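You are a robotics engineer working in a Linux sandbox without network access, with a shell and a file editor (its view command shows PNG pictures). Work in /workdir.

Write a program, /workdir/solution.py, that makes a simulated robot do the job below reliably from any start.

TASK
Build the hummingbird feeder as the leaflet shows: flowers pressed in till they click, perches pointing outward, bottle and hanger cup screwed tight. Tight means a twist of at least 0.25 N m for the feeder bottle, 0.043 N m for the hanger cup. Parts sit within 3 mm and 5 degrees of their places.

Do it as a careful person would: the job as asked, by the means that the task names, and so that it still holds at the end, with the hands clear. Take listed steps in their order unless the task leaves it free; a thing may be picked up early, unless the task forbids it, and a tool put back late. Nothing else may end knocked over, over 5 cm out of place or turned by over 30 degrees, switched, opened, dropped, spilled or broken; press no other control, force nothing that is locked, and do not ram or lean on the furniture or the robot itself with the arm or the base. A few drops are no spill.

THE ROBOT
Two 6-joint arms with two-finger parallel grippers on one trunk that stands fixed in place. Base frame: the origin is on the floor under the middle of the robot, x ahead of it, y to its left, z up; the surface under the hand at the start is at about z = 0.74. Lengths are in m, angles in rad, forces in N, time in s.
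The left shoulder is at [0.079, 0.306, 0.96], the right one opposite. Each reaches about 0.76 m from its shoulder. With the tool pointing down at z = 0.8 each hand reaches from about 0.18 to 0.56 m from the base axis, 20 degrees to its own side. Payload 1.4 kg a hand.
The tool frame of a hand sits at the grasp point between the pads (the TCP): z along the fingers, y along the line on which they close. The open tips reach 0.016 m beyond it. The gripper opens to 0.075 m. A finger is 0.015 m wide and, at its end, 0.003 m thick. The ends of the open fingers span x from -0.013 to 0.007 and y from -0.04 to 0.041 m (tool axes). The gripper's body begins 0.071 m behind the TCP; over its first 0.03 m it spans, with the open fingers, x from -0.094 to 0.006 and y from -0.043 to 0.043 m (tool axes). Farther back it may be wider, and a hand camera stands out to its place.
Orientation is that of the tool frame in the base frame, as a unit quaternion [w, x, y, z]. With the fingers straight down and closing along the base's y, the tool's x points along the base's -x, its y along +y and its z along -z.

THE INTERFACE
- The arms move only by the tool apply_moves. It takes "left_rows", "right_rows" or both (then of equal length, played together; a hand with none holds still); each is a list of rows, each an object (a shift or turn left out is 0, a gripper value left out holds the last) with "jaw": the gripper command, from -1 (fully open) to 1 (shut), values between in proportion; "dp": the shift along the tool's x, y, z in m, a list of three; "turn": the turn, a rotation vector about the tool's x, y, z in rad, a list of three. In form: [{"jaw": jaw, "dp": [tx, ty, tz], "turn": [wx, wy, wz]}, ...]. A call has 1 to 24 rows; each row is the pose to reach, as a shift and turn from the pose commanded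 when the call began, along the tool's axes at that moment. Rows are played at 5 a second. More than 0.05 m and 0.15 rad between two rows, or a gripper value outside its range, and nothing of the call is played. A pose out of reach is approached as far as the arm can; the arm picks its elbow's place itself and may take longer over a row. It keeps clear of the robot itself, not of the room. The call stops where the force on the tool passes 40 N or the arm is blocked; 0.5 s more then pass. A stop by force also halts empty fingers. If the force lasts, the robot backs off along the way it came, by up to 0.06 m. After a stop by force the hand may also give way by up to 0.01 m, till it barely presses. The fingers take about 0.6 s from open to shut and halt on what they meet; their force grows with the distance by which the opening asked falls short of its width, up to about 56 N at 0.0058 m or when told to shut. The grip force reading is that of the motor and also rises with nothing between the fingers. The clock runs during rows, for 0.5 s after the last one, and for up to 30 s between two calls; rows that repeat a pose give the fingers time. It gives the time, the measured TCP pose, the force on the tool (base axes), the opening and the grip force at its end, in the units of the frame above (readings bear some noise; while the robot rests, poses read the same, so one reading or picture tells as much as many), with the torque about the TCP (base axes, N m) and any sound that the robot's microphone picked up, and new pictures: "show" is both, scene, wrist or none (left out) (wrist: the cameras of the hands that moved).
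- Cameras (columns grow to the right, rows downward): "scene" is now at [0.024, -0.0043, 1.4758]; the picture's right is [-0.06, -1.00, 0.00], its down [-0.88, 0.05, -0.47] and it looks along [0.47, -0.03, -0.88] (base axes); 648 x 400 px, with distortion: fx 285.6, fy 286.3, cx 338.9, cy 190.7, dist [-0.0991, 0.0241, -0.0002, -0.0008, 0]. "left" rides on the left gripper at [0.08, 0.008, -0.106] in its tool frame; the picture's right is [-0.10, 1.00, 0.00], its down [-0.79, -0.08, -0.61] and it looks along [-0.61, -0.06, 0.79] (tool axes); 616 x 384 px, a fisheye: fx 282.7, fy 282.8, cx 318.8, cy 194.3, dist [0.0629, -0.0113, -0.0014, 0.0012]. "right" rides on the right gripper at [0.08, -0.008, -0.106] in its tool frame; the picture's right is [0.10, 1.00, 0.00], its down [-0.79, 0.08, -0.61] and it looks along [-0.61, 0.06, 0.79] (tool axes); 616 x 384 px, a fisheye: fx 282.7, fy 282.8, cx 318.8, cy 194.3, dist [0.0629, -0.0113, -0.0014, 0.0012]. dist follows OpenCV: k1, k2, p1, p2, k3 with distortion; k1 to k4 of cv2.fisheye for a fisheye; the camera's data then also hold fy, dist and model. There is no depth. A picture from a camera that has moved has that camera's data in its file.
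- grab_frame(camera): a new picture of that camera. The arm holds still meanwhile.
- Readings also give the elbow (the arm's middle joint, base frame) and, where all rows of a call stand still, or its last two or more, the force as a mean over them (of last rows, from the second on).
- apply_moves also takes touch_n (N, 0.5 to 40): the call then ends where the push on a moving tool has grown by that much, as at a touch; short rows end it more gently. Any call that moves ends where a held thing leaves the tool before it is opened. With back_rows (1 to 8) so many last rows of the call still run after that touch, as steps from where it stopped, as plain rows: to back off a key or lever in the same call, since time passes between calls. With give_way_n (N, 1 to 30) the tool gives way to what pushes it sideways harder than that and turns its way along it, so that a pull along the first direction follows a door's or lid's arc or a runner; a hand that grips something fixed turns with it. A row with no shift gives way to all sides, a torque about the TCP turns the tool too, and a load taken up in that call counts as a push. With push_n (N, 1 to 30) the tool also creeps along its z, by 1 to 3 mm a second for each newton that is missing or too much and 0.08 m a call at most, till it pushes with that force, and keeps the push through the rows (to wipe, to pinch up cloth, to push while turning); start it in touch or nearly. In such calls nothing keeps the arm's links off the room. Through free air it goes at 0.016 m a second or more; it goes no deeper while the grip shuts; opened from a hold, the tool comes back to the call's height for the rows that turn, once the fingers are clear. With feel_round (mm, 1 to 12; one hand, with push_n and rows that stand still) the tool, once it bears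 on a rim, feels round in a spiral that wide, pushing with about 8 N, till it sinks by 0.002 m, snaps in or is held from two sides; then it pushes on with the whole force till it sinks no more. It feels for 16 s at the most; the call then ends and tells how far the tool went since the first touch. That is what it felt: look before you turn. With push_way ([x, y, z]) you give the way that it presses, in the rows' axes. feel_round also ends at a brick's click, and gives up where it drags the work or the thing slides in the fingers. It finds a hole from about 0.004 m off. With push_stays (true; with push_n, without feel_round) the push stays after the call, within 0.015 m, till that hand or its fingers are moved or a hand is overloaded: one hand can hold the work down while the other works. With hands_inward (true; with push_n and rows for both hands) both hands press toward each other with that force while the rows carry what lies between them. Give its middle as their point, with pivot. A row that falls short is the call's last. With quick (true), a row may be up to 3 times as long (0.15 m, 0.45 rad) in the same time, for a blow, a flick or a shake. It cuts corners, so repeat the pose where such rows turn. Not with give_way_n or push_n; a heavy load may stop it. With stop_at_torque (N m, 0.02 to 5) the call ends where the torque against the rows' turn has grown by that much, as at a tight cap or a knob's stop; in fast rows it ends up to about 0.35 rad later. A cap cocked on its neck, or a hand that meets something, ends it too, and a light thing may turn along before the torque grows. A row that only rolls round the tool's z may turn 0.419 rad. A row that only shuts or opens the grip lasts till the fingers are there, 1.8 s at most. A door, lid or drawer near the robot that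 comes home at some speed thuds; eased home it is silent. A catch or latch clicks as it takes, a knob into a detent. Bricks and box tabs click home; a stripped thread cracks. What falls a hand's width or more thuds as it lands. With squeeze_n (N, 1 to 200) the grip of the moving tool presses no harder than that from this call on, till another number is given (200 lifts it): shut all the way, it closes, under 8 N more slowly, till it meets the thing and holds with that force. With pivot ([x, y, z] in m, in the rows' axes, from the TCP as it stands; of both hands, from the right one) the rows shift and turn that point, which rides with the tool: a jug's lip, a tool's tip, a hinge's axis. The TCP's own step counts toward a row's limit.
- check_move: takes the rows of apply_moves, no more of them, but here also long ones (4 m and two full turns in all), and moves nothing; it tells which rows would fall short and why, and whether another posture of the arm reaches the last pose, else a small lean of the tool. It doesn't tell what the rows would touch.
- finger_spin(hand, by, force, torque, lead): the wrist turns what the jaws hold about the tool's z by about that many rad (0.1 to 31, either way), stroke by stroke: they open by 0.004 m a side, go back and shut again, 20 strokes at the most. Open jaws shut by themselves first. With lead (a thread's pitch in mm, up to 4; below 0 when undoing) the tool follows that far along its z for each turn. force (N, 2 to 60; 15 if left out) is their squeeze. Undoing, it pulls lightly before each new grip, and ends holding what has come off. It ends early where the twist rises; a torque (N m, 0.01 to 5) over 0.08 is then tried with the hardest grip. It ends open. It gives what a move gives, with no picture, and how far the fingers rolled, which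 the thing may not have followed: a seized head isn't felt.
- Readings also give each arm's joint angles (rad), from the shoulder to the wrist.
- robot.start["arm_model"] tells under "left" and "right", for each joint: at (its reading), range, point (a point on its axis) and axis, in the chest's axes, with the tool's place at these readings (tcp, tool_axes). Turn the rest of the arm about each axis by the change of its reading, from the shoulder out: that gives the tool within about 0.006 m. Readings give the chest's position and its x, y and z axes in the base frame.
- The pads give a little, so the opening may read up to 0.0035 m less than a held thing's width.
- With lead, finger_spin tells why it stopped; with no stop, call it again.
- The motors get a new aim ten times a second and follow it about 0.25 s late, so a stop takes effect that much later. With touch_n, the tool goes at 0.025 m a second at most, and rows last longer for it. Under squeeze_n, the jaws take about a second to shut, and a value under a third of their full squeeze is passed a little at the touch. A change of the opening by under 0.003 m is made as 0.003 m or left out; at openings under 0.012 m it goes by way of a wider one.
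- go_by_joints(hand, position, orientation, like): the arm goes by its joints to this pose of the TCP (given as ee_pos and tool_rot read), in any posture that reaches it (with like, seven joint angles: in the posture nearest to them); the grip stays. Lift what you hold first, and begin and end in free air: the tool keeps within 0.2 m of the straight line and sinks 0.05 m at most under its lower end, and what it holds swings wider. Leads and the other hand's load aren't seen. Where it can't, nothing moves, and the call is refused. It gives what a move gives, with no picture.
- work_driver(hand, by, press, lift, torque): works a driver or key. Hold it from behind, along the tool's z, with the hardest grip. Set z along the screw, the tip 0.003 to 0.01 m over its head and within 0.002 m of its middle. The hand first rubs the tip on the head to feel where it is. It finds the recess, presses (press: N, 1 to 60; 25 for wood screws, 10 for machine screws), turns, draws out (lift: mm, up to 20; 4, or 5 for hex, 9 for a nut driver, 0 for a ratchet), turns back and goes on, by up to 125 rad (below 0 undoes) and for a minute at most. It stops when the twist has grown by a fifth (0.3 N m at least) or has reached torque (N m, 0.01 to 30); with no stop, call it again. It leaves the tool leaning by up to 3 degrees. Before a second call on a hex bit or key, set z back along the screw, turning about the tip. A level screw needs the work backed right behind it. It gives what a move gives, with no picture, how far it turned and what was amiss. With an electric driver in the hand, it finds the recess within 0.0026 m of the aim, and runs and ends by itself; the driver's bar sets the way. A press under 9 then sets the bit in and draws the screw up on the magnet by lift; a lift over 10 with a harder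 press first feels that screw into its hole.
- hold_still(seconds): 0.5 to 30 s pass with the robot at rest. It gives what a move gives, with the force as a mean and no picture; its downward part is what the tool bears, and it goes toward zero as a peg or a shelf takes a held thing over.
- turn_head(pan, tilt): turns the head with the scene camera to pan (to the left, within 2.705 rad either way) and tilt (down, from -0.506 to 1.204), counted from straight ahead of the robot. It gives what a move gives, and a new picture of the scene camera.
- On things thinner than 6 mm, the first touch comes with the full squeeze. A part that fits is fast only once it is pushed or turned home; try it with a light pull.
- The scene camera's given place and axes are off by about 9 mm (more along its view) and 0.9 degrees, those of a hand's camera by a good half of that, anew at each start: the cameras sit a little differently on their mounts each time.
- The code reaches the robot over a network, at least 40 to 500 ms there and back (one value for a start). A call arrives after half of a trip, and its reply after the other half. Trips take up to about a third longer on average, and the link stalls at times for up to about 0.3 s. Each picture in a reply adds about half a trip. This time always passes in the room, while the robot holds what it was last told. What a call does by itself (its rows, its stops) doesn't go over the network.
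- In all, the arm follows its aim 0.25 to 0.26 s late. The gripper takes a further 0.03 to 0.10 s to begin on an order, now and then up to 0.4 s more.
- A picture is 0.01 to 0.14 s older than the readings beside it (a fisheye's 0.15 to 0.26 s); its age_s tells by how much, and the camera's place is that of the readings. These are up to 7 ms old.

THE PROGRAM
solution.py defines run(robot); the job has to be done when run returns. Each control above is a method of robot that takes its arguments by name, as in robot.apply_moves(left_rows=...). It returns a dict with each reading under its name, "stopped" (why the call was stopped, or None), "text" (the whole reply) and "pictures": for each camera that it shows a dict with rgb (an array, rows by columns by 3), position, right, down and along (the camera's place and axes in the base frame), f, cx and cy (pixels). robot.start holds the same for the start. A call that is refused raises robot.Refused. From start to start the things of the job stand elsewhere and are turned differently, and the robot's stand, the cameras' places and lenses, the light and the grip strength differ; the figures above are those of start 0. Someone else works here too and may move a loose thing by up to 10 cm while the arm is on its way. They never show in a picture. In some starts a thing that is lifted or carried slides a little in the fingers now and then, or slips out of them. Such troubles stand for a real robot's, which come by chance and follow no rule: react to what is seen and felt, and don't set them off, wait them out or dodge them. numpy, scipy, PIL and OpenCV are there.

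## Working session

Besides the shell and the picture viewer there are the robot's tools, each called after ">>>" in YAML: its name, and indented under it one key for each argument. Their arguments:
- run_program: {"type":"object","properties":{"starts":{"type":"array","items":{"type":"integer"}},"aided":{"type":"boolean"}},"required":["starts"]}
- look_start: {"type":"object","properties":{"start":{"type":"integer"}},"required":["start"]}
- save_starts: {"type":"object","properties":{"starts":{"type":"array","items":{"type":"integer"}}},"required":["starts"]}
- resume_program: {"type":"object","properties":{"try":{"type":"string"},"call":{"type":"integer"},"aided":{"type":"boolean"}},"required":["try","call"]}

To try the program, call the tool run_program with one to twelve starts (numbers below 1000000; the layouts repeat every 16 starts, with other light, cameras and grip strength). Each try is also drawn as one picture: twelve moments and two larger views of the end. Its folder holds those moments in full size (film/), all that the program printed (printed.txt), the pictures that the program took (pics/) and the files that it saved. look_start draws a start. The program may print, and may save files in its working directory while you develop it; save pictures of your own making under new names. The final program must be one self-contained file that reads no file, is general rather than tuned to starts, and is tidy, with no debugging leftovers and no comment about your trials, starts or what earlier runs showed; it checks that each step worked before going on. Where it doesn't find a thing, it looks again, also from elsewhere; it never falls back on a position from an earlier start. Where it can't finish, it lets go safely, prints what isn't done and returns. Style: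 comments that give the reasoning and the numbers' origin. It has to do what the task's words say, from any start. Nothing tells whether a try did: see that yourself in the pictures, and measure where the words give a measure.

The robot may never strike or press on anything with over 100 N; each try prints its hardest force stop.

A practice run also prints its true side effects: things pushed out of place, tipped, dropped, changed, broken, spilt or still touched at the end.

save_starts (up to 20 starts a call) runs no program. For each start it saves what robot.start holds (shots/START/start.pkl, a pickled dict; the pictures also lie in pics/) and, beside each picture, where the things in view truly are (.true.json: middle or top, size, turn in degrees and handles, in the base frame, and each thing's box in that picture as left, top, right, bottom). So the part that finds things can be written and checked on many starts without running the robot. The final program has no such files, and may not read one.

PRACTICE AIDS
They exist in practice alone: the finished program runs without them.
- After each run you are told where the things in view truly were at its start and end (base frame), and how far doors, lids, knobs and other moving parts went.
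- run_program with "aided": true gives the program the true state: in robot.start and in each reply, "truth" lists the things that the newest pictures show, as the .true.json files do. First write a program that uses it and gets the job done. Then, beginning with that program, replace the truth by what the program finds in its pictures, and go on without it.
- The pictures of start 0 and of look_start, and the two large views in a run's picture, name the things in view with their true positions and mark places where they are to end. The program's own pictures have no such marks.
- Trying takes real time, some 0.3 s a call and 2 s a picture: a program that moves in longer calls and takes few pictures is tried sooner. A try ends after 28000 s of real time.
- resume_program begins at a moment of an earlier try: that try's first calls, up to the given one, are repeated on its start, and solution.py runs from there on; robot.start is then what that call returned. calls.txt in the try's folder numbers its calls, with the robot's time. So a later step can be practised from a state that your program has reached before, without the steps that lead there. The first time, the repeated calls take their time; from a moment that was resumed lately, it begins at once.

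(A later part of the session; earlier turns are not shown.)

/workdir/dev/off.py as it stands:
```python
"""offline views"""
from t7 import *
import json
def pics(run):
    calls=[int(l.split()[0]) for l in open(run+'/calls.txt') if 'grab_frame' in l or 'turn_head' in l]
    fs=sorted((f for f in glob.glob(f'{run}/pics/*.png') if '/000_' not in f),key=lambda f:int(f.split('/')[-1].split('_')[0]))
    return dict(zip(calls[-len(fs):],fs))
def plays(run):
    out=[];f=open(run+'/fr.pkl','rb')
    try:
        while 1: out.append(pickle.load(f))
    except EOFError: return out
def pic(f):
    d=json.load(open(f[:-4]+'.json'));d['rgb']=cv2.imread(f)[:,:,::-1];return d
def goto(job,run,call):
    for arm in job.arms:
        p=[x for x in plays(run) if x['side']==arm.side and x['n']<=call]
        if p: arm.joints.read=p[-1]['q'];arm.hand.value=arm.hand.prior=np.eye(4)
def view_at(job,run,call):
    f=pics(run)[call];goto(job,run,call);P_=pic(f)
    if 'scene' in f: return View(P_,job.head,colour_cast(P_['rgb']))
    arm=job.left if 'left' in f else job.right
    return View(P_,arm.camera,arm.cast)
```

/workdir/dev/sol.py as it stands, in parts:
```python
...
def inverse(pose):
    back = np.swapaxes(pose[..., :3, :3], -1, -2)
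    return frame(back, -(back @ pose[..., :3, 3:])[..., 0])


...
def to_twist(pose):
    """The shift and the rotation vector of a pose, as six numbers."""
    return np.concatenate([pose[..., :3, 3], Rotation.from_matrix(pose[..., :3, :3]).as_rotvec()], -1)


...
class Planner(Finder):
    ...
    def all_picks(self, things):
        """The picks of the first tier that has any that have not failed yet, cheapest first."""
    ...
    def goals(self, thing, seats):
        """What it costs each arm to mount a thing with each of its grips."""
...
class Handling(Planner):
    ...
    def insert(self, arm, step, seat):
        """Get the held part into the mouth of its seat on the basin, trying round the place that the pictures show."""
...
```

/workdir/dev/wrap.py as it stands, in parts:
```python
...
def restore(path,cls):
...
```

```bash
cd /workdir/runs; for r in 142 146; do echo == $r; grep -E "IDENT|plan|FAILED|grasp|lay_down|^   " 058_start$r/log.txt | cut -c1-170 | awk '!s[substr($0,index($0,"]"))]++' | head -60; ls 058_start$r/ck; done
```

```text
== 142
[68] IDENT at [0.312 0.244] -> cover(304.8 240.1 -0.3 | yaw 99.9 tilt 0.1) [0.83 0.82 0.82 0.66 0.66 0.66] 1.9s
[74] IDENT at [ 0.288 -0.293] -> bottle(327.4 -271.5 36.1 | yaw -150.2 tilt 93.9) [0.61 0.6  0.6  0.6  0.6  0.6 ] 2.6s
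[81] IDENT at [ 0.339 -0.431] -> cup(310.7 -435.9 23.0 | yaw -116.1 tilt 90.7) [0.8  0.79 0.79 0.79 0.79 0.78] 3.2s
[88] IDENT at [0.408 0.385] -> flower8(407.0 376.8 0.2 | yaw 177.5 tilt 0.4) [0.84 0.84 0.84 0.83 0.83 0.47] 0.8s
[95] IDENT at [0.45  0.094] -> flower6(436.3 100.2 -0.6 | yaw -56.7 tilt 2.5) [0.81 0.8  0.8  0.79 0.79 0.79] 1.6s
[104] IDENT at [0.237 0.007] -> flower4(235.2 -2.2 -0.1 | yaw -42.1 tilt 2.6) [0.84 0.82 0.67 0.66 0.63 0.62] 0.8s
[112] IDENT at [ 0.441 -0.119] -> perch9(425.5 -122.0 1.3 | yaw -1.6 tilt 36.5) [0.9  0.89 0.89 0.89 0.88 0.88] 3.4s
[119] IDENT at [ 0.465 -0.425] -> perch7(478.1 -414.6 2.0 | yaw -155.5 tilt 36.2) [0.87 0.86 0.86 0.86 0.86 0.86] 2.8s
[126] IDENT at [ 0.234 -0.104] -> perch5(245.8 -119.5 3.7 | yaw 124.9 tilt 36.5) [0.84 0.84 0.84 0.84 0.56 0.55] 2.3s
[132] IDENT at [0.454 0.238] -> flowerB(456.3 238.7 0.3 | yaw 90.1 tilt 0.0) [0.67 0.67 0.66 0.64 0.63 0.42] 13.8s
[138] IDENT at [ 0.454 -0.278] -> perchB(454.3 -280.0 0.0 | yaw -89.2 tilt 0.0) [0.58 0.58 0.58 0.57 0.55 0.47] 11.4s
[147] IDENT at [ 0.346 -0.2  ] -> bottleB(344.1 -201.2 -0.1 | yaw -89.7 tilt 0.0) [0.74 0.74 0.74 0.74 0.65 0.65] 4.5s
[147] <plan_slide (413.8 -5.6 -0.1 | yaw 62.0 tilt 0.1) unease 0.0 edge 0.173 none
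[147] <plan NONE
[147] FAILED there is no way to take and mount a cover
[156] >grasp right perch9 (424.8 -122.6 1.8 | yaw -1.3 tilt 36.5) k18 w13 at [-6.223  0.    34.223] z [ 0.707  0.    -0.707] open 29 tilt 9 c 1.5
[172] >lay_down right perch9
[192] IDENT at [0.252 0.13 ] -> perch9(252.1 122.2 1.5 | yaw 88.4 tilt 35.9) [0.89 0.89 0.89 0.62 0.61 0.57] 2.7s
[192] <plan_slide (413.8 -5.5 -0.0 | yaw 62.0 tilt 0.1) unease 0.0 edge 0.173 none
[197] <plan_slide (413.8 -5.5 -0.0 | yaw 62.0 tilt 0.1) unease 5.0 edge 0.173 none
[203] >grasp left flower6 (435.6 99.4 -0.6 | yaw -56.9 tilt 2.4) k18 w23 at [-7.283  0.    27.283] z [ 0.707  0.    -0.707] open 39 tilt 45 c 1.9
[218] >lay_down left flower6
[237] IDENT at [0.372 0.172] -> flower6(373.8 160.6 0.5 | yaw 91.3 tilt 57.5) [0.84 0.84 0.83 0.83 0.77 0.76] 1.0s
[237] <plan_slide (413.6 -5.8 0.1 | yaw 62.0 tilt 0.0) unease 5.0 edge 0.173 none
[242] <plan_slide (413.6 -5.8 0.1 | yaw 62.0 tilt 0.0) unease 10.0 edge 0.173 none
[251] <plan_slide (413.6 -5.8 0.1 | yaw 62.0 tilt 0.0) unease 15.0 edge 0.173 none
   basin (413.6 -5.8 0.1 | yaw 62.0 tilt 0.0) mid [0.417 0.002 0.76 ]
147.pkl
153.pkl
172.pkl
192.pkl
197.pkl
200.pkl
218.pkl
237.pkl
242.pkl
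245.pkl
248.pkl
251.pkl
254.pkl
257.pkl
55.pkl
== 146
[60] IDENT at [0.427 0.1  ] -> cover(429.5 83.6 0.0 | yaw 54.8 tilt 0.0) [0.81 0.81 0.81 0.66 0.66 0.64] 2.3s
[69] IDENT at [ 0.454 -0.224] -> bottle(357.2 -214.6 37.2 | yaw -17.0 tilt 90.6) [0.55 0.52 0.51 0.51 0.5  0.48] 2.4s
[75] IDENT at [ 0.46  -0.083] -> cup(473.1 -85.3 22.9 | yaw 160.0 tilt 89.8) [0.81 0.8  0.8  0.8  0.8  0.79] 4.2s
[86] IDENT at [0.556 0.232] -> flower8(548.6 239.4 -0.4 | yaw 18.8 tilt 0.3) [0.9  0.9  0.9  0.9  0.89 0.89] 0.8s
[93] IDENT at [0.472 0.247] -> flower6(470.2 242.1 0.4 | yaw 50.4 tilt 0.7) [0.91 0.91 0.91 0.91 0.9  0.9 ] 0.8s
[103] IDENT at [ 0.421 -0.026] -> flower4(415.4 -34.4 -0.9 | yaw 35.3 tilt 0.4) [0.87 0.86 0.86 0.85 0.85 0.84] 0.9s
[110] IDENT at [ 0.424 -0.425] -> perch9(437.9 -408.4 2.0 | yaw -137.5 tilt 36.3) [0.89 0.88 0.88 0.88 0.87 0.54] 3.5s
[117] IDENT at [ 0.631 -0.185] -> perch7(623.6 -200.6 9.7 | yaw 99.1 tilt 47.6) [0.87 0.87 0.86 0.86 0.86 0.86] 2.9s
[125] IDENT at [ 0.64  -0.317] -> perch5(628.0 -333.8 9.3 | yaw 63.0 tilt 12.5) [0.87 0.87 0.87 0.86 0.55 0.45] 2.2s
[132] IDENT at [0.59  0.262] -> flowerB(590.9 260.3 0.2 | yaw 80.2 tilt 0.1) [0.76 0.75 0.75 0.75 0.75 0.44] 10.8s
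[139] IDENT at [ 0.611 -0.296] -> perchB(621.2 -299.4 0.2 | yaw -87.9 tilt 0.1) [0.73 0.72 0.72 0.72 0.63 0.62] 9.1s
[145] IDENT at [ 0.452 -0.233] -> bottleB(451.9 -239.2 -0.0 | yaw -102.3 tilt 0.0) [0.67 0.67 0.66 0.66 0.58 0.57] 4.0s
[145] <plan_slide (576.8 15.2 0.3 | yaw -88.5 tilt 0.2) unease 12.1 edge 0.333 none
[145] <plan NONE
[145] FAILED there is no way to take and mount a cover
[153] <plan_slide (576.7 15.2 0.3 | yaw -88.5 tilt 0.2) unease 12.1 edge 0.333 none
[159] <plan_slide (576.7 15.2 0.4 | yaw -88.5 tilt 0.2) unease 17.1 edge 0.333 none
[168] <plan_slide (576.7 15.2 0.4 | yaw -88.5 tilt 0.2) unease 22.1 edge 0.333 none
[171] <plan_slide (576.6 15.3 0.4 | yaw -88.5 tilt 0.2) unease 22.1 edge 0.333 none
[177] <plan_slide (576.6 15.3 0.4 | yaw -88.5 tilt 0.2) unease 27.1 edge 0.333 none
[180] <plan_slide (576.6 15.3 0.4 | yaw -88.5 tilt 0.3) unease 27.1 edge 0.333 none
   basin (576.6 15.3 0.4 | yaw -88.5 tilt 0.3) mid [0.577 0.007 0.76 ]
145.pkl
153.pkl
156.pkl
159.pkl
162.pkl
165.pkl
168.pkl
171.pkl
174.pkl
177.pkl
180.pkl
183.pkl
47.pkl
```

View /workdir/runs/057_start145/film.png

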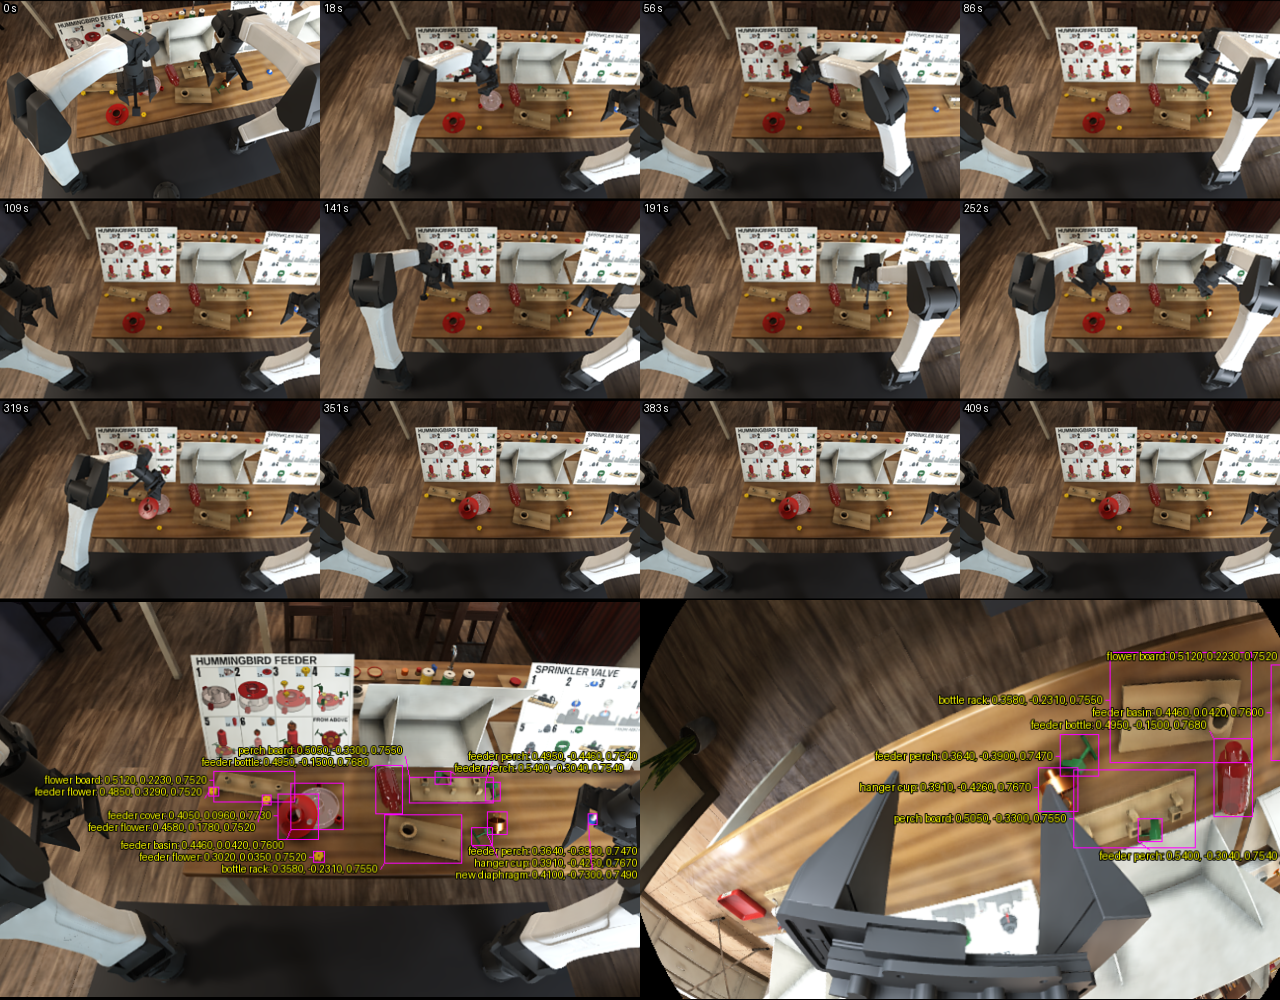

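```bash
cd /workdir/tmp/m; cat /workdir/dev/t7.py; cat > ../p1.py <<'E'
import sys; sys.path.insert(0,'/workdir/dev')
from off import *
for ck in ('/workdir/runs/058_start142/ck/147.pkl','/workdir/runs/058_start146/ck/145.pkl'):
    job=restore(ck,Job)
    print(ck,'wall',np.round(job.wall,3),'edge',job.edge)
    seats=COVER_STEPS[0].seats
    g=job.goals(job.cover,seats)
    print({a.side:(np.isfinite(c).sum(),c.min()) for a,c in g.items()},'mounts',COVER.grips.mounts.sum())
    print('cover picks',len(job.all_picks([job.cover])),'basin picks',len(job.all_picks([job.basin])))
    for a in job.arms: print(a.side,np.round(a.joints.value*1e3,1),np.round(to_twist(inverse(a.origin)@a.foot.value)*1e3,1))
E
OMP_NUM_THREADS=1 python3 ../p1.py
```

```text
from wrap import *
import wrap,glob,types
wrap.P=types.SimpleNamespace(n=0,t=0)
def why(job,th):
    g=th.kind.grips;print(nm(th),ps(th.pose()),'mid',th.middle())
    for arm in job.arms:
        poses=th.pose()@g.poses
        Q=arm.solve(np.concatenate([along(poses,[0,.012,BACK]),(shift(z=LIFT)@poses)[:,None]],1));lw=leeway(Q).min(-1);out=[]
        for k in np.flatnonzero(lw>-.0):
            op=min(g.widths[k]+.009,.075);c,r=arm_spheres(arm.joints.frames(Q[k]),op)
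            cl=job.clearance(c,r,[th],.02).min();rf=from_refusal(arm,Q[k],op).min(-1)
            out.append((min(rf,cl),rf,cl,lw[k],k))
        for _,rf,cl,l,k in sorted(out,reverse=True)[:4]: print('  ',arm.side,'deck %.0f clear %.1f lee %.2f'%(rf*1e3,cl*1e3,l),gr(th,k),'tool z',poses[k][:3,2],'x',poses[k][:3,0])
if __name__=='__main__':
  for f in sys.argv[1:]:
    job=restore(f,Job);job.wary=.008;print(f,'edge',job.edge)
    for th in job.things[1:10]:
        if th.parent is None and th.known:
            t0=time.time();n=[sum(len(job.picks(a,th,*t)) for a in job.arms) for t in TIERS[:1]]
            for t in TIERS[1:]:
                if n[-1]<2: n.append(sum(len(job.picks(a,th,*t)) for a in job.arms))
            if len(n)>1: print('%.1fs'%(time.time()-t0),[(round(p.cost,1),p.arm.side,gr(th,p.index),tw(to_twist(inverse(th.kind.grips.poses[p.index])@p.grip))) for p in job.all_picks([th])[:1]])
            print(nm(th),n,end='; ')
            if not sum(n): print();why(job,th)
    print()
/workdir/runs/058_start142/ck/147.pkl wall [0.428 0.428 0.428 0.516 0.528 0.528 0.528 0.528 0.532 0.532 0.532 0.532 0.532 0.532 0.532 0.532 0.532 0.528 0.528 0.528 0.528 0.528 0.528 0.528 0.528 0.528 0.528 0.528 0.528 0.528 0.528 0.528 0.528
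 0.528 0.396 0.396 0.396 0.396 0.396 0.48  0.496 0.508 0.508 0.508 0.508 0.504 0.504 0.504 0.504 0.504 0.504 0.504 0.504 0.504 0.504 0.564 0.564 0.564 0.564 0.608 0.64  0.696 0.72  0.78  0.824] edge 0.17300000000000032
{'left': (np.int64(0), np.float64(inf)), 'right': (np.int64(0), np.float64(inf))} mounts 198
cover picks 99 basin picks 0
left [ 4.6  6.6 -4.   4.2 13.4 11.9  0.   0.6  1.2  2.3  2.1  2.   0.   0.   0.   2.7  2.9  0.2  3.8] [ -0.7  -0.9  -0.2   3.4 -17.8  -0. ]
right [ 5.8  0.7  7.4 -5.2 14.4 -8.8  0.   0.2  0.8  3.7  1.9  2.   0.   0.   0.   3.4  1.2 -0.1  0.6] [  1.    1.2   0.6  -5.7 -11.5   0. ]
/workdir/runs/058_start146/ck/145.pkl wall [0.684 0.684 0.684 0.684 0.684 0.684 0.684 0.684 0.684 0.684 0.684 0.684 0.684 0.684 0.684 0.684 0.684 0.684 0.648 0.648 0.648 0.648 0.684 0.684 0.684 0.684 0.684 0.684 0.684 0.684 0.68  0.68  0.68
 0.68  0.68  0.544 0.54  0.54  0.54  0.54  0.656 0.668 0.672 0.672 0.672 0.668 0.668 0.668 0.668 0.668 0.664 0.664 0.664 0.664 0.664 0.664 0.716 0.716 0.716 0.716 0.764 0.812 0.852 9.    9.   ] edge 0.33300000000000046
{'left': (np.int64(0), np.float64(inf)), 'right': (np.int64(0), np.float64(inf))} mounts 198
cover picks 112 basin picks 3
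left [-30.4   1.4   7.1  47.  -23.2  34.6   0.    0.6   1.5   2.5   2.1   2.    0.    0.    0.    2.2   3.   -0.1   2.3] [  2.    2.    0.9   4.3 -15.8  -0. ]
right [ 14.9  -2.9  -6.8 -17.3 -38.2 -12.8   0.    0.9   1.5   3.8   2.4   2.    0.    0.    0.    1.8   2.3   0.3   2.6] [ -2.   -2.5  -0.3  -8.1 -15.1  -0. ]
```

```bash
cd /workdir/runs; awk '{print $1,$2,$4}' 057_start145/calls.txt | sed -n 150,217p | tr '\n' ';'; echo; ls 057_start145/pics/*.png | tail -24 | xargs -n1 basename | tr '\n' ' '; cd /workdir/tmp/m; cat > ../p2.py <<'E'
import sys; sys.path.insert(0,'/workdir/dev')
from off import *
for run in sorted(glob.glob('/workdir/runs/0[45]*_start*')):
    cks=sorted(glob.glob(run+'/ck/*.pkl'),key=lambda f:int(f.split('/')[-1][:-4]))
    if not cks or int(run.split('/')[-1][:3])<44: continue
    try: job=restore(cks[0],Job)
    except Exception as e: continue
    w=job.wall;m=np.median(w[abs(WALL_YS)<.35]);bad=np.flatnonzero(w<m-.045);gap=np.flatnonzero((w>m+.04)&(WALL_YS<.3))
    if len(bad) or len(gap): print(run[-12:],'med',round(m,3),'near',[(round(WALL_YS[i],2),round(w[i]-m,2)) for i in bad],'gap',[(round(WALL_YS[i],2),round(w[i]-m,2)) for i in gap])
E
OMP_NUM_THREADS=1 python3 ../p2.py 2>&1 | sed 's/np.float64//g; s/(\([-0-9.]*\))/\1/g' | cut -c1-230
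```

```text
150 287.2 apply_moves;151 288.4 apply_moves;152 288.5 grab_frame;153 290.2 apply_moves;154 291.4 apply_moves;155 292.4 apply_moves;156 294.0 apply_moves;157 296.4 apply_moves;158 296.5 grab_frame;159 297.2 check_move;160 300.9 apply_moves;161 301.7 go_by_joints;162 302.5 go_by_joints;163 303.5 apply_moves;164 305.1 apply_moves;165 305.9 go_by_joints;166 306.6 go_by_joints;167 306.8 check_move;168 308.6 apply_moves;169 308.6 grab_frame;170 310.5 check_move;171 313.3 apply_moves;172 316.1 apply_moves;173 316.2 grab_frame;174 318.9 check_move;175 322.3 apply_moves;176 325.5 apply_moves;177 325.6 grab_frame;178 325.8 check_move;179 330.2 apply_moves;180 330.3 grab_frame;181 330.6 check_move;182 335.2 apply_moves;183 335.3 grab_frame;184 343.0 go_by_joints;185 343.8 go_by_joints;186 343.9 check_move;187 348.6 apply_moves;188 348.6 grab_frame;189 350.0 go_by_joints;190 350.8 go_by_joints;191 350.9 grab_frame;192 355.9 go_by_joints;193 356.7 go_by_joints;194 356.8 grab_frame;195 362.2 go_by_joints;196 363.0 go_by_joints;197 363.1 grab_frame;198 368.6 go_by_joints;199 369.4 go_by_joints;200 369.4 grab_frame;201 375.6 go_by_joints;202 376.3 go_by_joints;203 376.4 grab_frame;204 382.4 go_by_joints;205 383.2 go_by_joints;206 383.3 grab_frame;207 388.6 go_by_joints;208 389.4 go_by_joints;209 389.5 grab_frame;210 394.8 go_by_joints;211 395.6 go_by_joints;212 395.6 grab_frame;213 401.4 go_by_joints;214 402.2 go_by_joints;215 402.3 grab_frame;216 407.8 go_by_joints;217 408.6 go_by_joints;
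148_left.png 151_left.png 155_right.png 159_right.png 165_right.png 169_right.png 178_left.png 181_left.png 187_left.png 199_left.png 203_left.png 208_scene.png 211_left.png 214_left.png 220_scene.png 223_scene.png 226_scene.png 229_scene.png 232_scene.png 235_scene.png 238_scene.png 241_scene.png 244_scene.png 247_scene.png /045_start49 med 0.584 near [(-0.7, -0.18), (-0.68, -0.18), (-0.66, -0.18)] gap [(0.14, 0.16)]
/046_start64 med 0.624 near [(-0.7, -0.22), (-0.68, -0.22), (-0.66, -0.22)] gap [(0.12, 0.13)]
/046_start65 med 0.588 near [(-0.7, -0.19), (-0.68, -0.19), (-0.66, -0.19)] gap [(0.14, 0.16)]
/046_start66 med 0.676 near [(-0.7, -0.28), (-0.68, -0.28)] gap [(0.18, 0.13)]
/046_start67 med 0.62 near [(-0.7, -0.22), (-0.68, -0.22)] gap []
/046_start68 med 0.684 near [(-0.7, -0.29), (-0.68, -0.29)] gap [(0.1, 0.18)]
/046_start69 med 0.516 near [(-0.7, -0.08), (-0.68, -0.08), (-0.66, -0.08)] gap [(0.0, 0.12), (0.22, 0.05), (0.24, 0.05), (0.26, 0.05), (0.28, 0.05)]
/046_start70 med 0.524 near [(-0.7, -0.14), (-0.68, -0.14)] gap [(0.1, 0.16)]
/046_start71 med 0.636 near [(-0.7, -0.25), (-0.68, -0.25)] gap [(0.24, 0.12)]
/046_start72 med 0.468 near [(-0.7, -0.05), (-0.68, -0.05), (-0.66, -0.05)] gap [(0.16, 0.12)]
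/046_start73 med 0.476 near [(-0.7, -0.06), (-0.68, -0.06), (-0.66, -0.06)] gap [(0.06, 0.09)]
/046_start74 med 0.568 near [(-0.7, -0.16), (-0.68, -0.16), (-0.66, -0.16)] gap [(0.12, 0.16)]
/046_start75 med 0.516 near [(-0.7, -0.06), (-0.68, -0.06), (-0.66, -0.06)] gap [(0.22, 0.13)]
/047_start76 med 0.684 near [(-0.7, -0.29), (-0.68, -0.29)] gap [(0.18, 0.13)]
/047_start77 med 0.636 near [(-0.7, -0.24), (-0.68, -0.24), (-0.66, -0.24)] gap [(0.16, 0.13)]
/047_start78 med 0.504 near [(-0.7, -0.1), (-0.68, -0.1)] gap []
/047_start79 med 0.624 near [(-0.7, -0.21), (-0.68, -0.21), (-0.66, -0.21)] gap [(0.12, 0.16)]
/047_start80 med 0.616 near [(-0.7, -0.22), (-0.68, -0.22)] gap []
/047_start81 med 0.584 near [(-0.7, -0.19), (-0.68, -0.19)] gap [(0.14, 0.1)]
/047_start82 med 0.676 near [(-0.7, -0.26), (-0.68, -0.26), (-0.66, -0.26)] gap [(0.18, 0.13)]
/047_start84 med 0.684 near [(-0.7, -0.28), (-0.68, -0.28)] gap [(0.1, 0.17)]
/047_start85 med 0.512 near [(-0.7, -0.07), (-0.68, -0.07), (-0.66, -0.07)] gap []
/047_start87 med 0.636 near [(-0.7, -0.25), (-0.68, -0.25)] gap [(0.24, 0.12)]
/047_start88 med 0.472 near [(-0.7, -0.06), (-0.68, -0.06), (-0.66, -0.06)] gap [(0.16, 0.11)]
/047_start90 med 0.564 near [(-0.7, -0.15), (-0.68, -0.15), (-0.66, -0.15)] gap [(0.12, 0.1)]
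048_start106 med 0.576 near [(-0.7, -0.2), (-0.68, -0.2)] gap [(0.12, 0.09)]
048_start122 med 0.568 near [(-0.7, -0.16), (-0.68, -0.16)] gap []
/048_start83 med 0.62 near [(-0.7, -0.22), (-0.68, -0.22), (-0.66, -0.22)] gap []
/048_start86 med 0.528 near [(-0.7, -0.14), (-0.68, -0.14)] gap [(0.1, 0.14)]
/048_start89 med 0.48 near [(-0.7, -0.07), (-0.68, -0.07), (-0.66, -0.07)] gap [(0.28, 0.05)]
/048_start91 med 0.516 near [(-0.7, -0.08), (-0.68, -0.08), (-0.66, -0.08)] gap [(0.22, 0.13)]
/048_start92 med 0.676 near [(-0.7, -0.29), (-0.68, -0.29)] gap []
/048_start93 med 0.632 near [(-0.7, -0.23), (-0.68, -0.23), (-0.66, -0.23)] gap []
/048_start94 med 0.508 near [(-0.7, -0.12), (-0.68, -0.12)] gap [(0.18, 0.14)]
/048_start95 med 0.628 near [(-0.7, -0.23), (-0.68, -0.23)] gap [(0.12, 0.08)]
/048_start96 med 0.624 near [(-0.7, -0.21), (-0.68, -0.21), (-0.66, -0.21)] gap [(0.12, 0.14)]
/048_start98 med 0.676 near [(-0.7, -0.29), (-0.68, -0.29)] gap [(0.18, 0.13)]
049_start100 med 0.684 near [(-0.7, -0.29), (-0.68, -0.29)] gap [(0.1, 0.18)]
049_start101 med 0.524 near [(-0.7, -0.12), (-0.68, -0.12), (-0.66, -0.12)] gap [(0.0, 0.12)]
049_start102 med 0.528 near [(-0.7, -0.15), (-0.68, -0.15)] gap [(0.1, 0.14)]
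049_start103 med 0.628 near [(-0.7, -0.23), (-0.68, -0.23)] gap []
049_start105 med 0.484 near [(-0.7, -0.07), (-0.68, -0.07), (-0.66, -0.07)] gap [(0.28, 0.05)]
049_start107 med 0.512 near [(-0.7, -0.1), (-0.68, -0.1)] gap []
049_start108 med 0.68 near [(-0.7, -0.29), (-0.68, -0.29)] gap []
049_start109 med 0.636 near [(-0.7, -0.24), (-0.68, -0.24)] gap [(0.18, 0.1)]
049_start110 med 0.508 near [(-0.7, -0.14), (-0.68, -0.14)] gap []
/049_start97 med 0.588 near [(-0.7, -0.18), (-0.68, -0.18), (-0.66, -0.18)] gap [(0.14, 0.08)]
/049_start99 med 0.62 near [(-0.7, -0.22), (-0.68, -0.22), (-0.66, -0.22)] gap []
050_start101 med 0.524 near [(-0.7, -0.12), (-0.68, -0.12), (-0.66, -0.12)] gap [(0.0, 0.12)]
051_start107 med 0.512 near [(-0.7, -0.1), (-0.68, -0.1)] gap []
053_start111 med 0.628 near [(-0.7, -0.23), (-0.68, -0.23), (-0.66, -0.23)] gap [(0.12, 0.11)]
053_start112 med 0.624 near [(-0.7, -0.24), (-0.68, -0.24)] gap [(0.12, 0.16)]
053_start113 med 0.58 near [(-0.7, -0.18), (-0.68, -0.18), (-0.66, -0.18)] gap []
053_start114 med 0.68 near [(-0.7, -0.28), (-0.68, -0.28)] gap [(0.18, 0.13)]
053_start115 med 0.616 near [(-0.7, -0.24), (-0.68, -0.24)] gap []
053_start116 med 0.68 near [(-0.7, -0.28), (-0.68, -0.28)] gap [(0.1, 0.15)]
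053_start117 med 0.524 near [(-0.7, -0.14), (-0.68, -0.14)] gap [(0.0, 0.14)]
053_start118 med 0.524 near [(-0.7, -0.14), (-0.68, -0.14)] gap [(0.1, 0.16)]
053_start119 med 0.628 near [(-0.7, -0.23), (-0.68, -0.23)] gap []
053_start120 med 0.468 near [(-0.7, -0.07), (-0.68, -0.07)] gap [(0.16, 0.12)]
053_start121 med 0.48 near [(-0.7, -0.08), (-0.68, -0.08)] gap [(0.28, 0.04)]
053_start123 med 0.512 near [(-0.7, -0.1), (-0.68, -0.1), (-0.66, -0.1), (-0.64, -0.1)] gap []
054_start124 med 0.676 near [(-0.7, -0.28), (-0.68, -0.28)] gap []
054_start125 med 0.636 near [(-0.7, -0.24), (-0.68, -0.24), (-0.66, -0.24)] gap []
054_start126 med 0.508 near [(-0.7, -0.11), (-0.68, -0.11), (-0.66, -0.11)] gap []
054_start127 med 0.624 near [(-0.7, -0.23), (-0.68, -0.23)] gap [(0.12, 0.16)]
054_start128 med 0.62 near [(-0.7, -0.22), (-0.68, -0.22), (-0.66, -0.22)] gap [(0.12, 0.14)]
054_start129 med 0.588 near [] gap [(0.14, 0.16)]
054_start130 med 0.676 near [(-0.7, -0.27), (-0.68, -0.27), (-0.66, -0.27)] gap [(0.18, 0.12)]
054_start131 med 0.624 near [(-0.7, -0.21), (-0.68, -0.21), (-0.66, -0.21)] gap []
054_start132 med 0.68 near [(-0.7, -0.26), (-0.68, -0.26), (-0.66, -0.26)] gap [(0.1, 0.16)]
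054_start133 med 0.516 near [(-0.7, -0.1), (-0.68, -0.1), (-0.66, -0.1)] gap [(0.24, 0.06), (0.26, 0.06), (0.28, 0.06)]
054_start136 med 0.472 near [(-0.7, -0.08), (-0.68, -0.08)] gap [(0.16, 0.12)]
054_start138 med 0.572 near [] gap [(0.1, 0.13)]
055_start127 med 0.624 near [(-0.7, -0.23), (-0.68, -0.23)] gap [(0.12, 0.16)]
056_start127 med 0.624 near [(-0.7, -0.23), (-0.68, -0.23)] gap [(0.12, 0.16)]
058_start142 med 0.508 near [(-0.7, -0.08), (-0.68, -0.08), (-0.66, -0.08), (-0.02, -0.11), (0.0, -0.11), (0.02, -0.11), (0.04, -0.11), (0.06, -0.11)] gap []
058_start145 med 0.584 near [(-0.7, -0.16), (-0.68, -0.16), (-0.66, -0.16)] gap [(0.14, 0.16)]
058_start146 med 0.668 near [(0.0, -0.12), (0.02, -0.13), (0.04, -0.13), (0.06, -0.13), (0.08, -0.13)] gap []
```

```bash
cd /workdir/dev/src; wc -l *; cat 75_finder*
```

```text
   128 10_frames.py
   216 20_shapes.py
   284 30_vision.py
    70 40_belief.py
   389 50_arm.py
   126 55_kinds.py
   261 60_scene.py
   183 70_motion.py
   178 75_finder.py
   202 80_plans.py
   267 85_handling.py
    76 87_sliding.py
    98 88_screwing.py
   279 90_job.py
  2757 total
# ---------------------------------------------------------------- finding the things

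CELL = 3 * MM  # of maps of the table: about one pixel of the head camera


def peaks(values, xs, ys, z, width, least):
    """The places of a map's local maxima, highest first."""
    i, j = np.nonzero((values == ndimage.maximum_filter(values, width)) & (values > least))
    return np.c_[xs[i], ys[j], np.full(len(i), z)][np.argsort(-values[i, j])]


class Finder(Motion):
    """Calibration, and the search for things: coarsely from the head, then closely from the hands."""

    def overview(self):
        self.park(*self.arms)
        picture = self.robot.grab_frame(camera="scene")["pictures"]["scene"]
        return View(picture, self.head, colour_cast(picture["rgb"]))

    def overviews(self):
        """Ever more views of the table, for as long as something is missing."""
        yield self.overview()
        for y in (-0.1, -0.3, -0.5, 0.1, 0.3):
            for x in (self.edge + 0.06, self.edge + 0.22):
                point = np.array([x, y, TABLE])
                with suppress(Failed):
                    yield self.look(self.nearer(point), point, distance=0.27, height=0.09)

    def nearer(self, point):
        """The arm on that side; the other one makes room."""
        arm = self.left if point[1] > 0 else self.right
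        self.make_room(arm, point)
        return arm

    def map_table(self, view):
        """Where the leaflets stand (they are far less red than wood), and where the table begins."""
        xs = np.arange(0.14, 0.95, 0.004)
        a = chroma(view.from_above(xs, WALL_YS, TABLE))[0] - view.cast[0]
        paper = np.cumsum((a < 0.1) & (a > -0.2) & (xs[:, None] > 0.4), 0)
        span = 20  # cells: the step from wood to paper is sought over 0.08 m each way
        step = paper[2 * span:] - 2 * paper[span:-span] + paper[:-2 * span]
        step[np.cumsum(np.cumsum(step > 0.6 * span, 0) > 0, 0) > span] = 0  # the nearest step counts
        feet = np.where(step.max(0) > 0.6 * span, xs[span:-span][step.argmax(0)], 9.0)
        self.wall = ndimage.minimum_filter1d(ndimage.median_filter(feet, 3), 3)
        # The floor can have the table's colour, so the edge is counted from the leaflets, 0.335 m behind it.
        self.edge = min(np.median(self.wall[abs(WALL_YS) < 0.35]), 0.75) - 0.335

    def calibrate(self):
        """Both hands look at the basin from many sides, which shows the errors of their joints and cameras."""
        for view in self.overviews():
            if view.camera is self.head:
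                self.map_table(view)
                overview = view
            self.basin.stand(shift(0.45), 0.2)
            if self.observe(view, self.basin, ANYWHERE):
                break
        else:
            raise Failed("the basin is nowhere to be seen")
        for arm in self.arms:
            ways, found, fingers = [], 0, 0
            self.park(arm.other)
            while (found < 5 or fingers < 3) and len(ways) < 11:
                arm.jaw = 0.02 if len(ways) % 3 == 1 and fingers < 3 else FULL_OPENING
                view = self.look(arm, self.basin.middle(), ways, 0.2, 0.09 if found < 2 else 0.07)
                ways.append(unit(self.basin.middle() - view.pose[:3, 3]))
                if fingers < 3:
                    fingers += self.see_fingers(arm, view)
                found += self.observe(view, self.basin)
            if found < 3 or not fingers:
                raise Failed(f"the {arm.side} camera does not make out the basin and its own fingers")
        overview.pose = self.head.pose()
        self.map_table(overview)
        self.wary = 0.008

    def uncovered(self, view, xs, ys, plane, things, behind=-0.008):
        """The cells of a map of the table, up to this far behind the leaflets' feet, that none of the things hides."""
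        points = [apply(thing.pose(), thing.shape.skin(3 * MM)[0]) for thing in things if thing.known]
        covered = cv2.dilate(stamp(view.onto_plane(np.vstack(points), plane), xs, ys), np.ones((3, 3), np.uint8))
        return (1 - covered) * (xs[:, None] < self.wall_at(ys) + behind)

    def patches(self, view, kind, behind=-0.008):
        """Places where a view shows a kind's colour that no known thing explains, strongest first."""
        xs, ys = np.arange(self.edge - 0.05, 0.8, CELL), np.arange(-0.68, 0.5, CELL)
        plane, blur = TABLE + min(kind.shape.radius / 2, 0.02), min(kind.shape.radius / 2, 0.025) / CELL
        free = cv2.erode(self.uncovered(view, xs, ys, plane, self.parts, behind), np.ones((3, 3), np.uint8))
        like = ndimage.gaussian_filter(likeness(kind.colour, view.from_above(xs, ys, plane), view.cast) * free, blur)
        return peaks(like, xs, ys, plane, int(3 * blur), 0.07)

    def outlines(self, view, kind):
        """Places where a view shows a board's outline, best first.  Its colour alone is too like the table's."""
        xs, ys, plane = np.arange(self.edge - 0.1, self.edge + 0.4, CELL), np.arange(-0.68, 0.5, CELL), TABLE + 0.008
        like = likeness(BOARD, view.from_above(xs, ys, plane), view.cast)
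        slopes = np.array(np.gradient(ndimage.gaussian_filter(like, 1.2)))
        slopes = slopes * self.uncovered(view, xs, ys, plane, self.things) / np.maximum(np.hypot(*slopes), 0.12)
        steps, best = np.arange(-45, 46) * CELL, 0
        grid = np.stack(np.broadcast_arrays(steps[:, None], steps, 0), -1)
        for pose in turn(Z, circle(45, np.pi)):
            rim = np.gradient(ramp((abs(grid @ pose[:3, :2]) - kind.shape.vertices.max(0)[:2]).max(-1), CELL, -CELL))
            match = sum(cv2.filter2D(slope, -1, kernel, borderType=cv2.BORDER_CONSTANT)
                        for slope, kernel in zip(slopes, rim))
            best = np.maximum(best, match / np.hypot(*rim).sum())
        return peaks(best * (xs[:, None] > self.edge + 0.06), xs, ys, plane, 25, 0.45)  # the table's edge is no board

    def inspect(self, place, things):
        """Close views of a place, and which of the things they show."""
        arm, kind = self.nearer(place), things[0].kind
        views, ways = [], []
        for _ in range(3):
            # Parts may lie all over a board, so no clear line of sight to its middle is asked for.
            distance, without = (0.27, self.things) if kind.colour == BOARD else (0.17, ())
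            views.append(self.look(arm, place, ways, distance, 0.07, without))
            ways.append(unit(place - views[-1].pose[:3, 3]))
            self.recheck(views[-1], place)
            if len(views) == 1 and kind.colour != BOARD:
                spots = self.patches(views[0], kind, max(place[0] + 0.03 - self.wall_at(place[1]), -0.008))
                near = [spot for spot in spots if np.linalg.norm(spot - place) < 0.05]
                if not near:
                    return
                place = min(near, key=lambda spot: np.linalg.norm(spot - place))
            if len(views) > 1 and self.identify(views, place, things):
                return

    def recheck(self, view, place):
        """Known things next to a place steady the camera's pose."""
        for part in self.parts:
            if part.known and part.parent is None and np.linalg.norm(part.middle() - place) < 0.1 + part.shape.radius:
                self.observe(view, part, 0)

    def forget_moved(self, view):
        """Loose parts whose colour is gone from their place in the head camera's view count as unknown."""
        if not self.observe(view, self.basin) and not self.observe(view, self.basin, ANYWHERE):
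            self.basin.stand(self.basin.pose(), 0.03)
        for thing in self.parts[1:]:
            if thing.known and thing.parent is None:
                points = apply(inverse(view.pose) @ thing.pose(), thing.shape.skin(3 * MM)[0])
                in_sight = view.onto_plane(apply(view.pose, points), DECK[3])[:, 0].min() > DECK[0]
                like = likeness(thing.kind.colour, view.sample(view.project(points)[None]), view.cast)
                if in_sight and like.mean() < 0.12:
                    thing.known = False

    def follow_up(self, view, things, find, tries):
        """Inspect the likeliest places in a view for as long as one of these like-coloured things is missing."""
        tried = []
        while len(tried) < tries and not all(thing.known for thing in things):
            missing = [thing for thing in things if not thing.known]
            ranked = [(rank, place) for kind in dict.fromkeys(thing.kind for thing in missing)
                      for rank, place in enumerate(find(view, kind))
                      if all(np.linalg.norm(place - old) > 0.6 * kind.shape.radius for old in tried)]
            if not ranked:
                return
            tried.append(min(ranked, key=lambda entry: entry[0])[1])
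            with suppress(Failed):
                self.inspect(tried[-1], missing)

    def search(self):
        """Check the head camera's view for changes, and find the things whose place is not known."""
        for view in self.overviews():
            if view.camera is self.head:
                self.forget_moved(view)
            for colour in (RED, COPPER, YELLOW, GREEN):
                self.follow_up(view, [part for part in self.parts if part.kind.colour == colour], self.patches, 6)
            if view.camera is self.head:
                self.follow_up(view, self.boards, self.outlines, 5)
            if all(part.known for part in self.parts):
                return

    def search_stands(self, things):
        """A dropped part may have bounced into the open back of a leaflet's stand; a hand then has room there too.

        This comes last, because the leaflets show pictures of the parts.
        """
        missing = [thing for thing in things if not thing.known]
        if missing:
            self.follow_up(self.overview(), missing, lambda view, kind: self.patches(view, kind, 0.09), 5)
        for x, y, _ in (thing.middle() for thing in missing if thing.known):
            self.niche = np.maximum(self.niche, (x + 0.04 - self.wall) * (abs(WALL_YS - y) < 0.09))
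```

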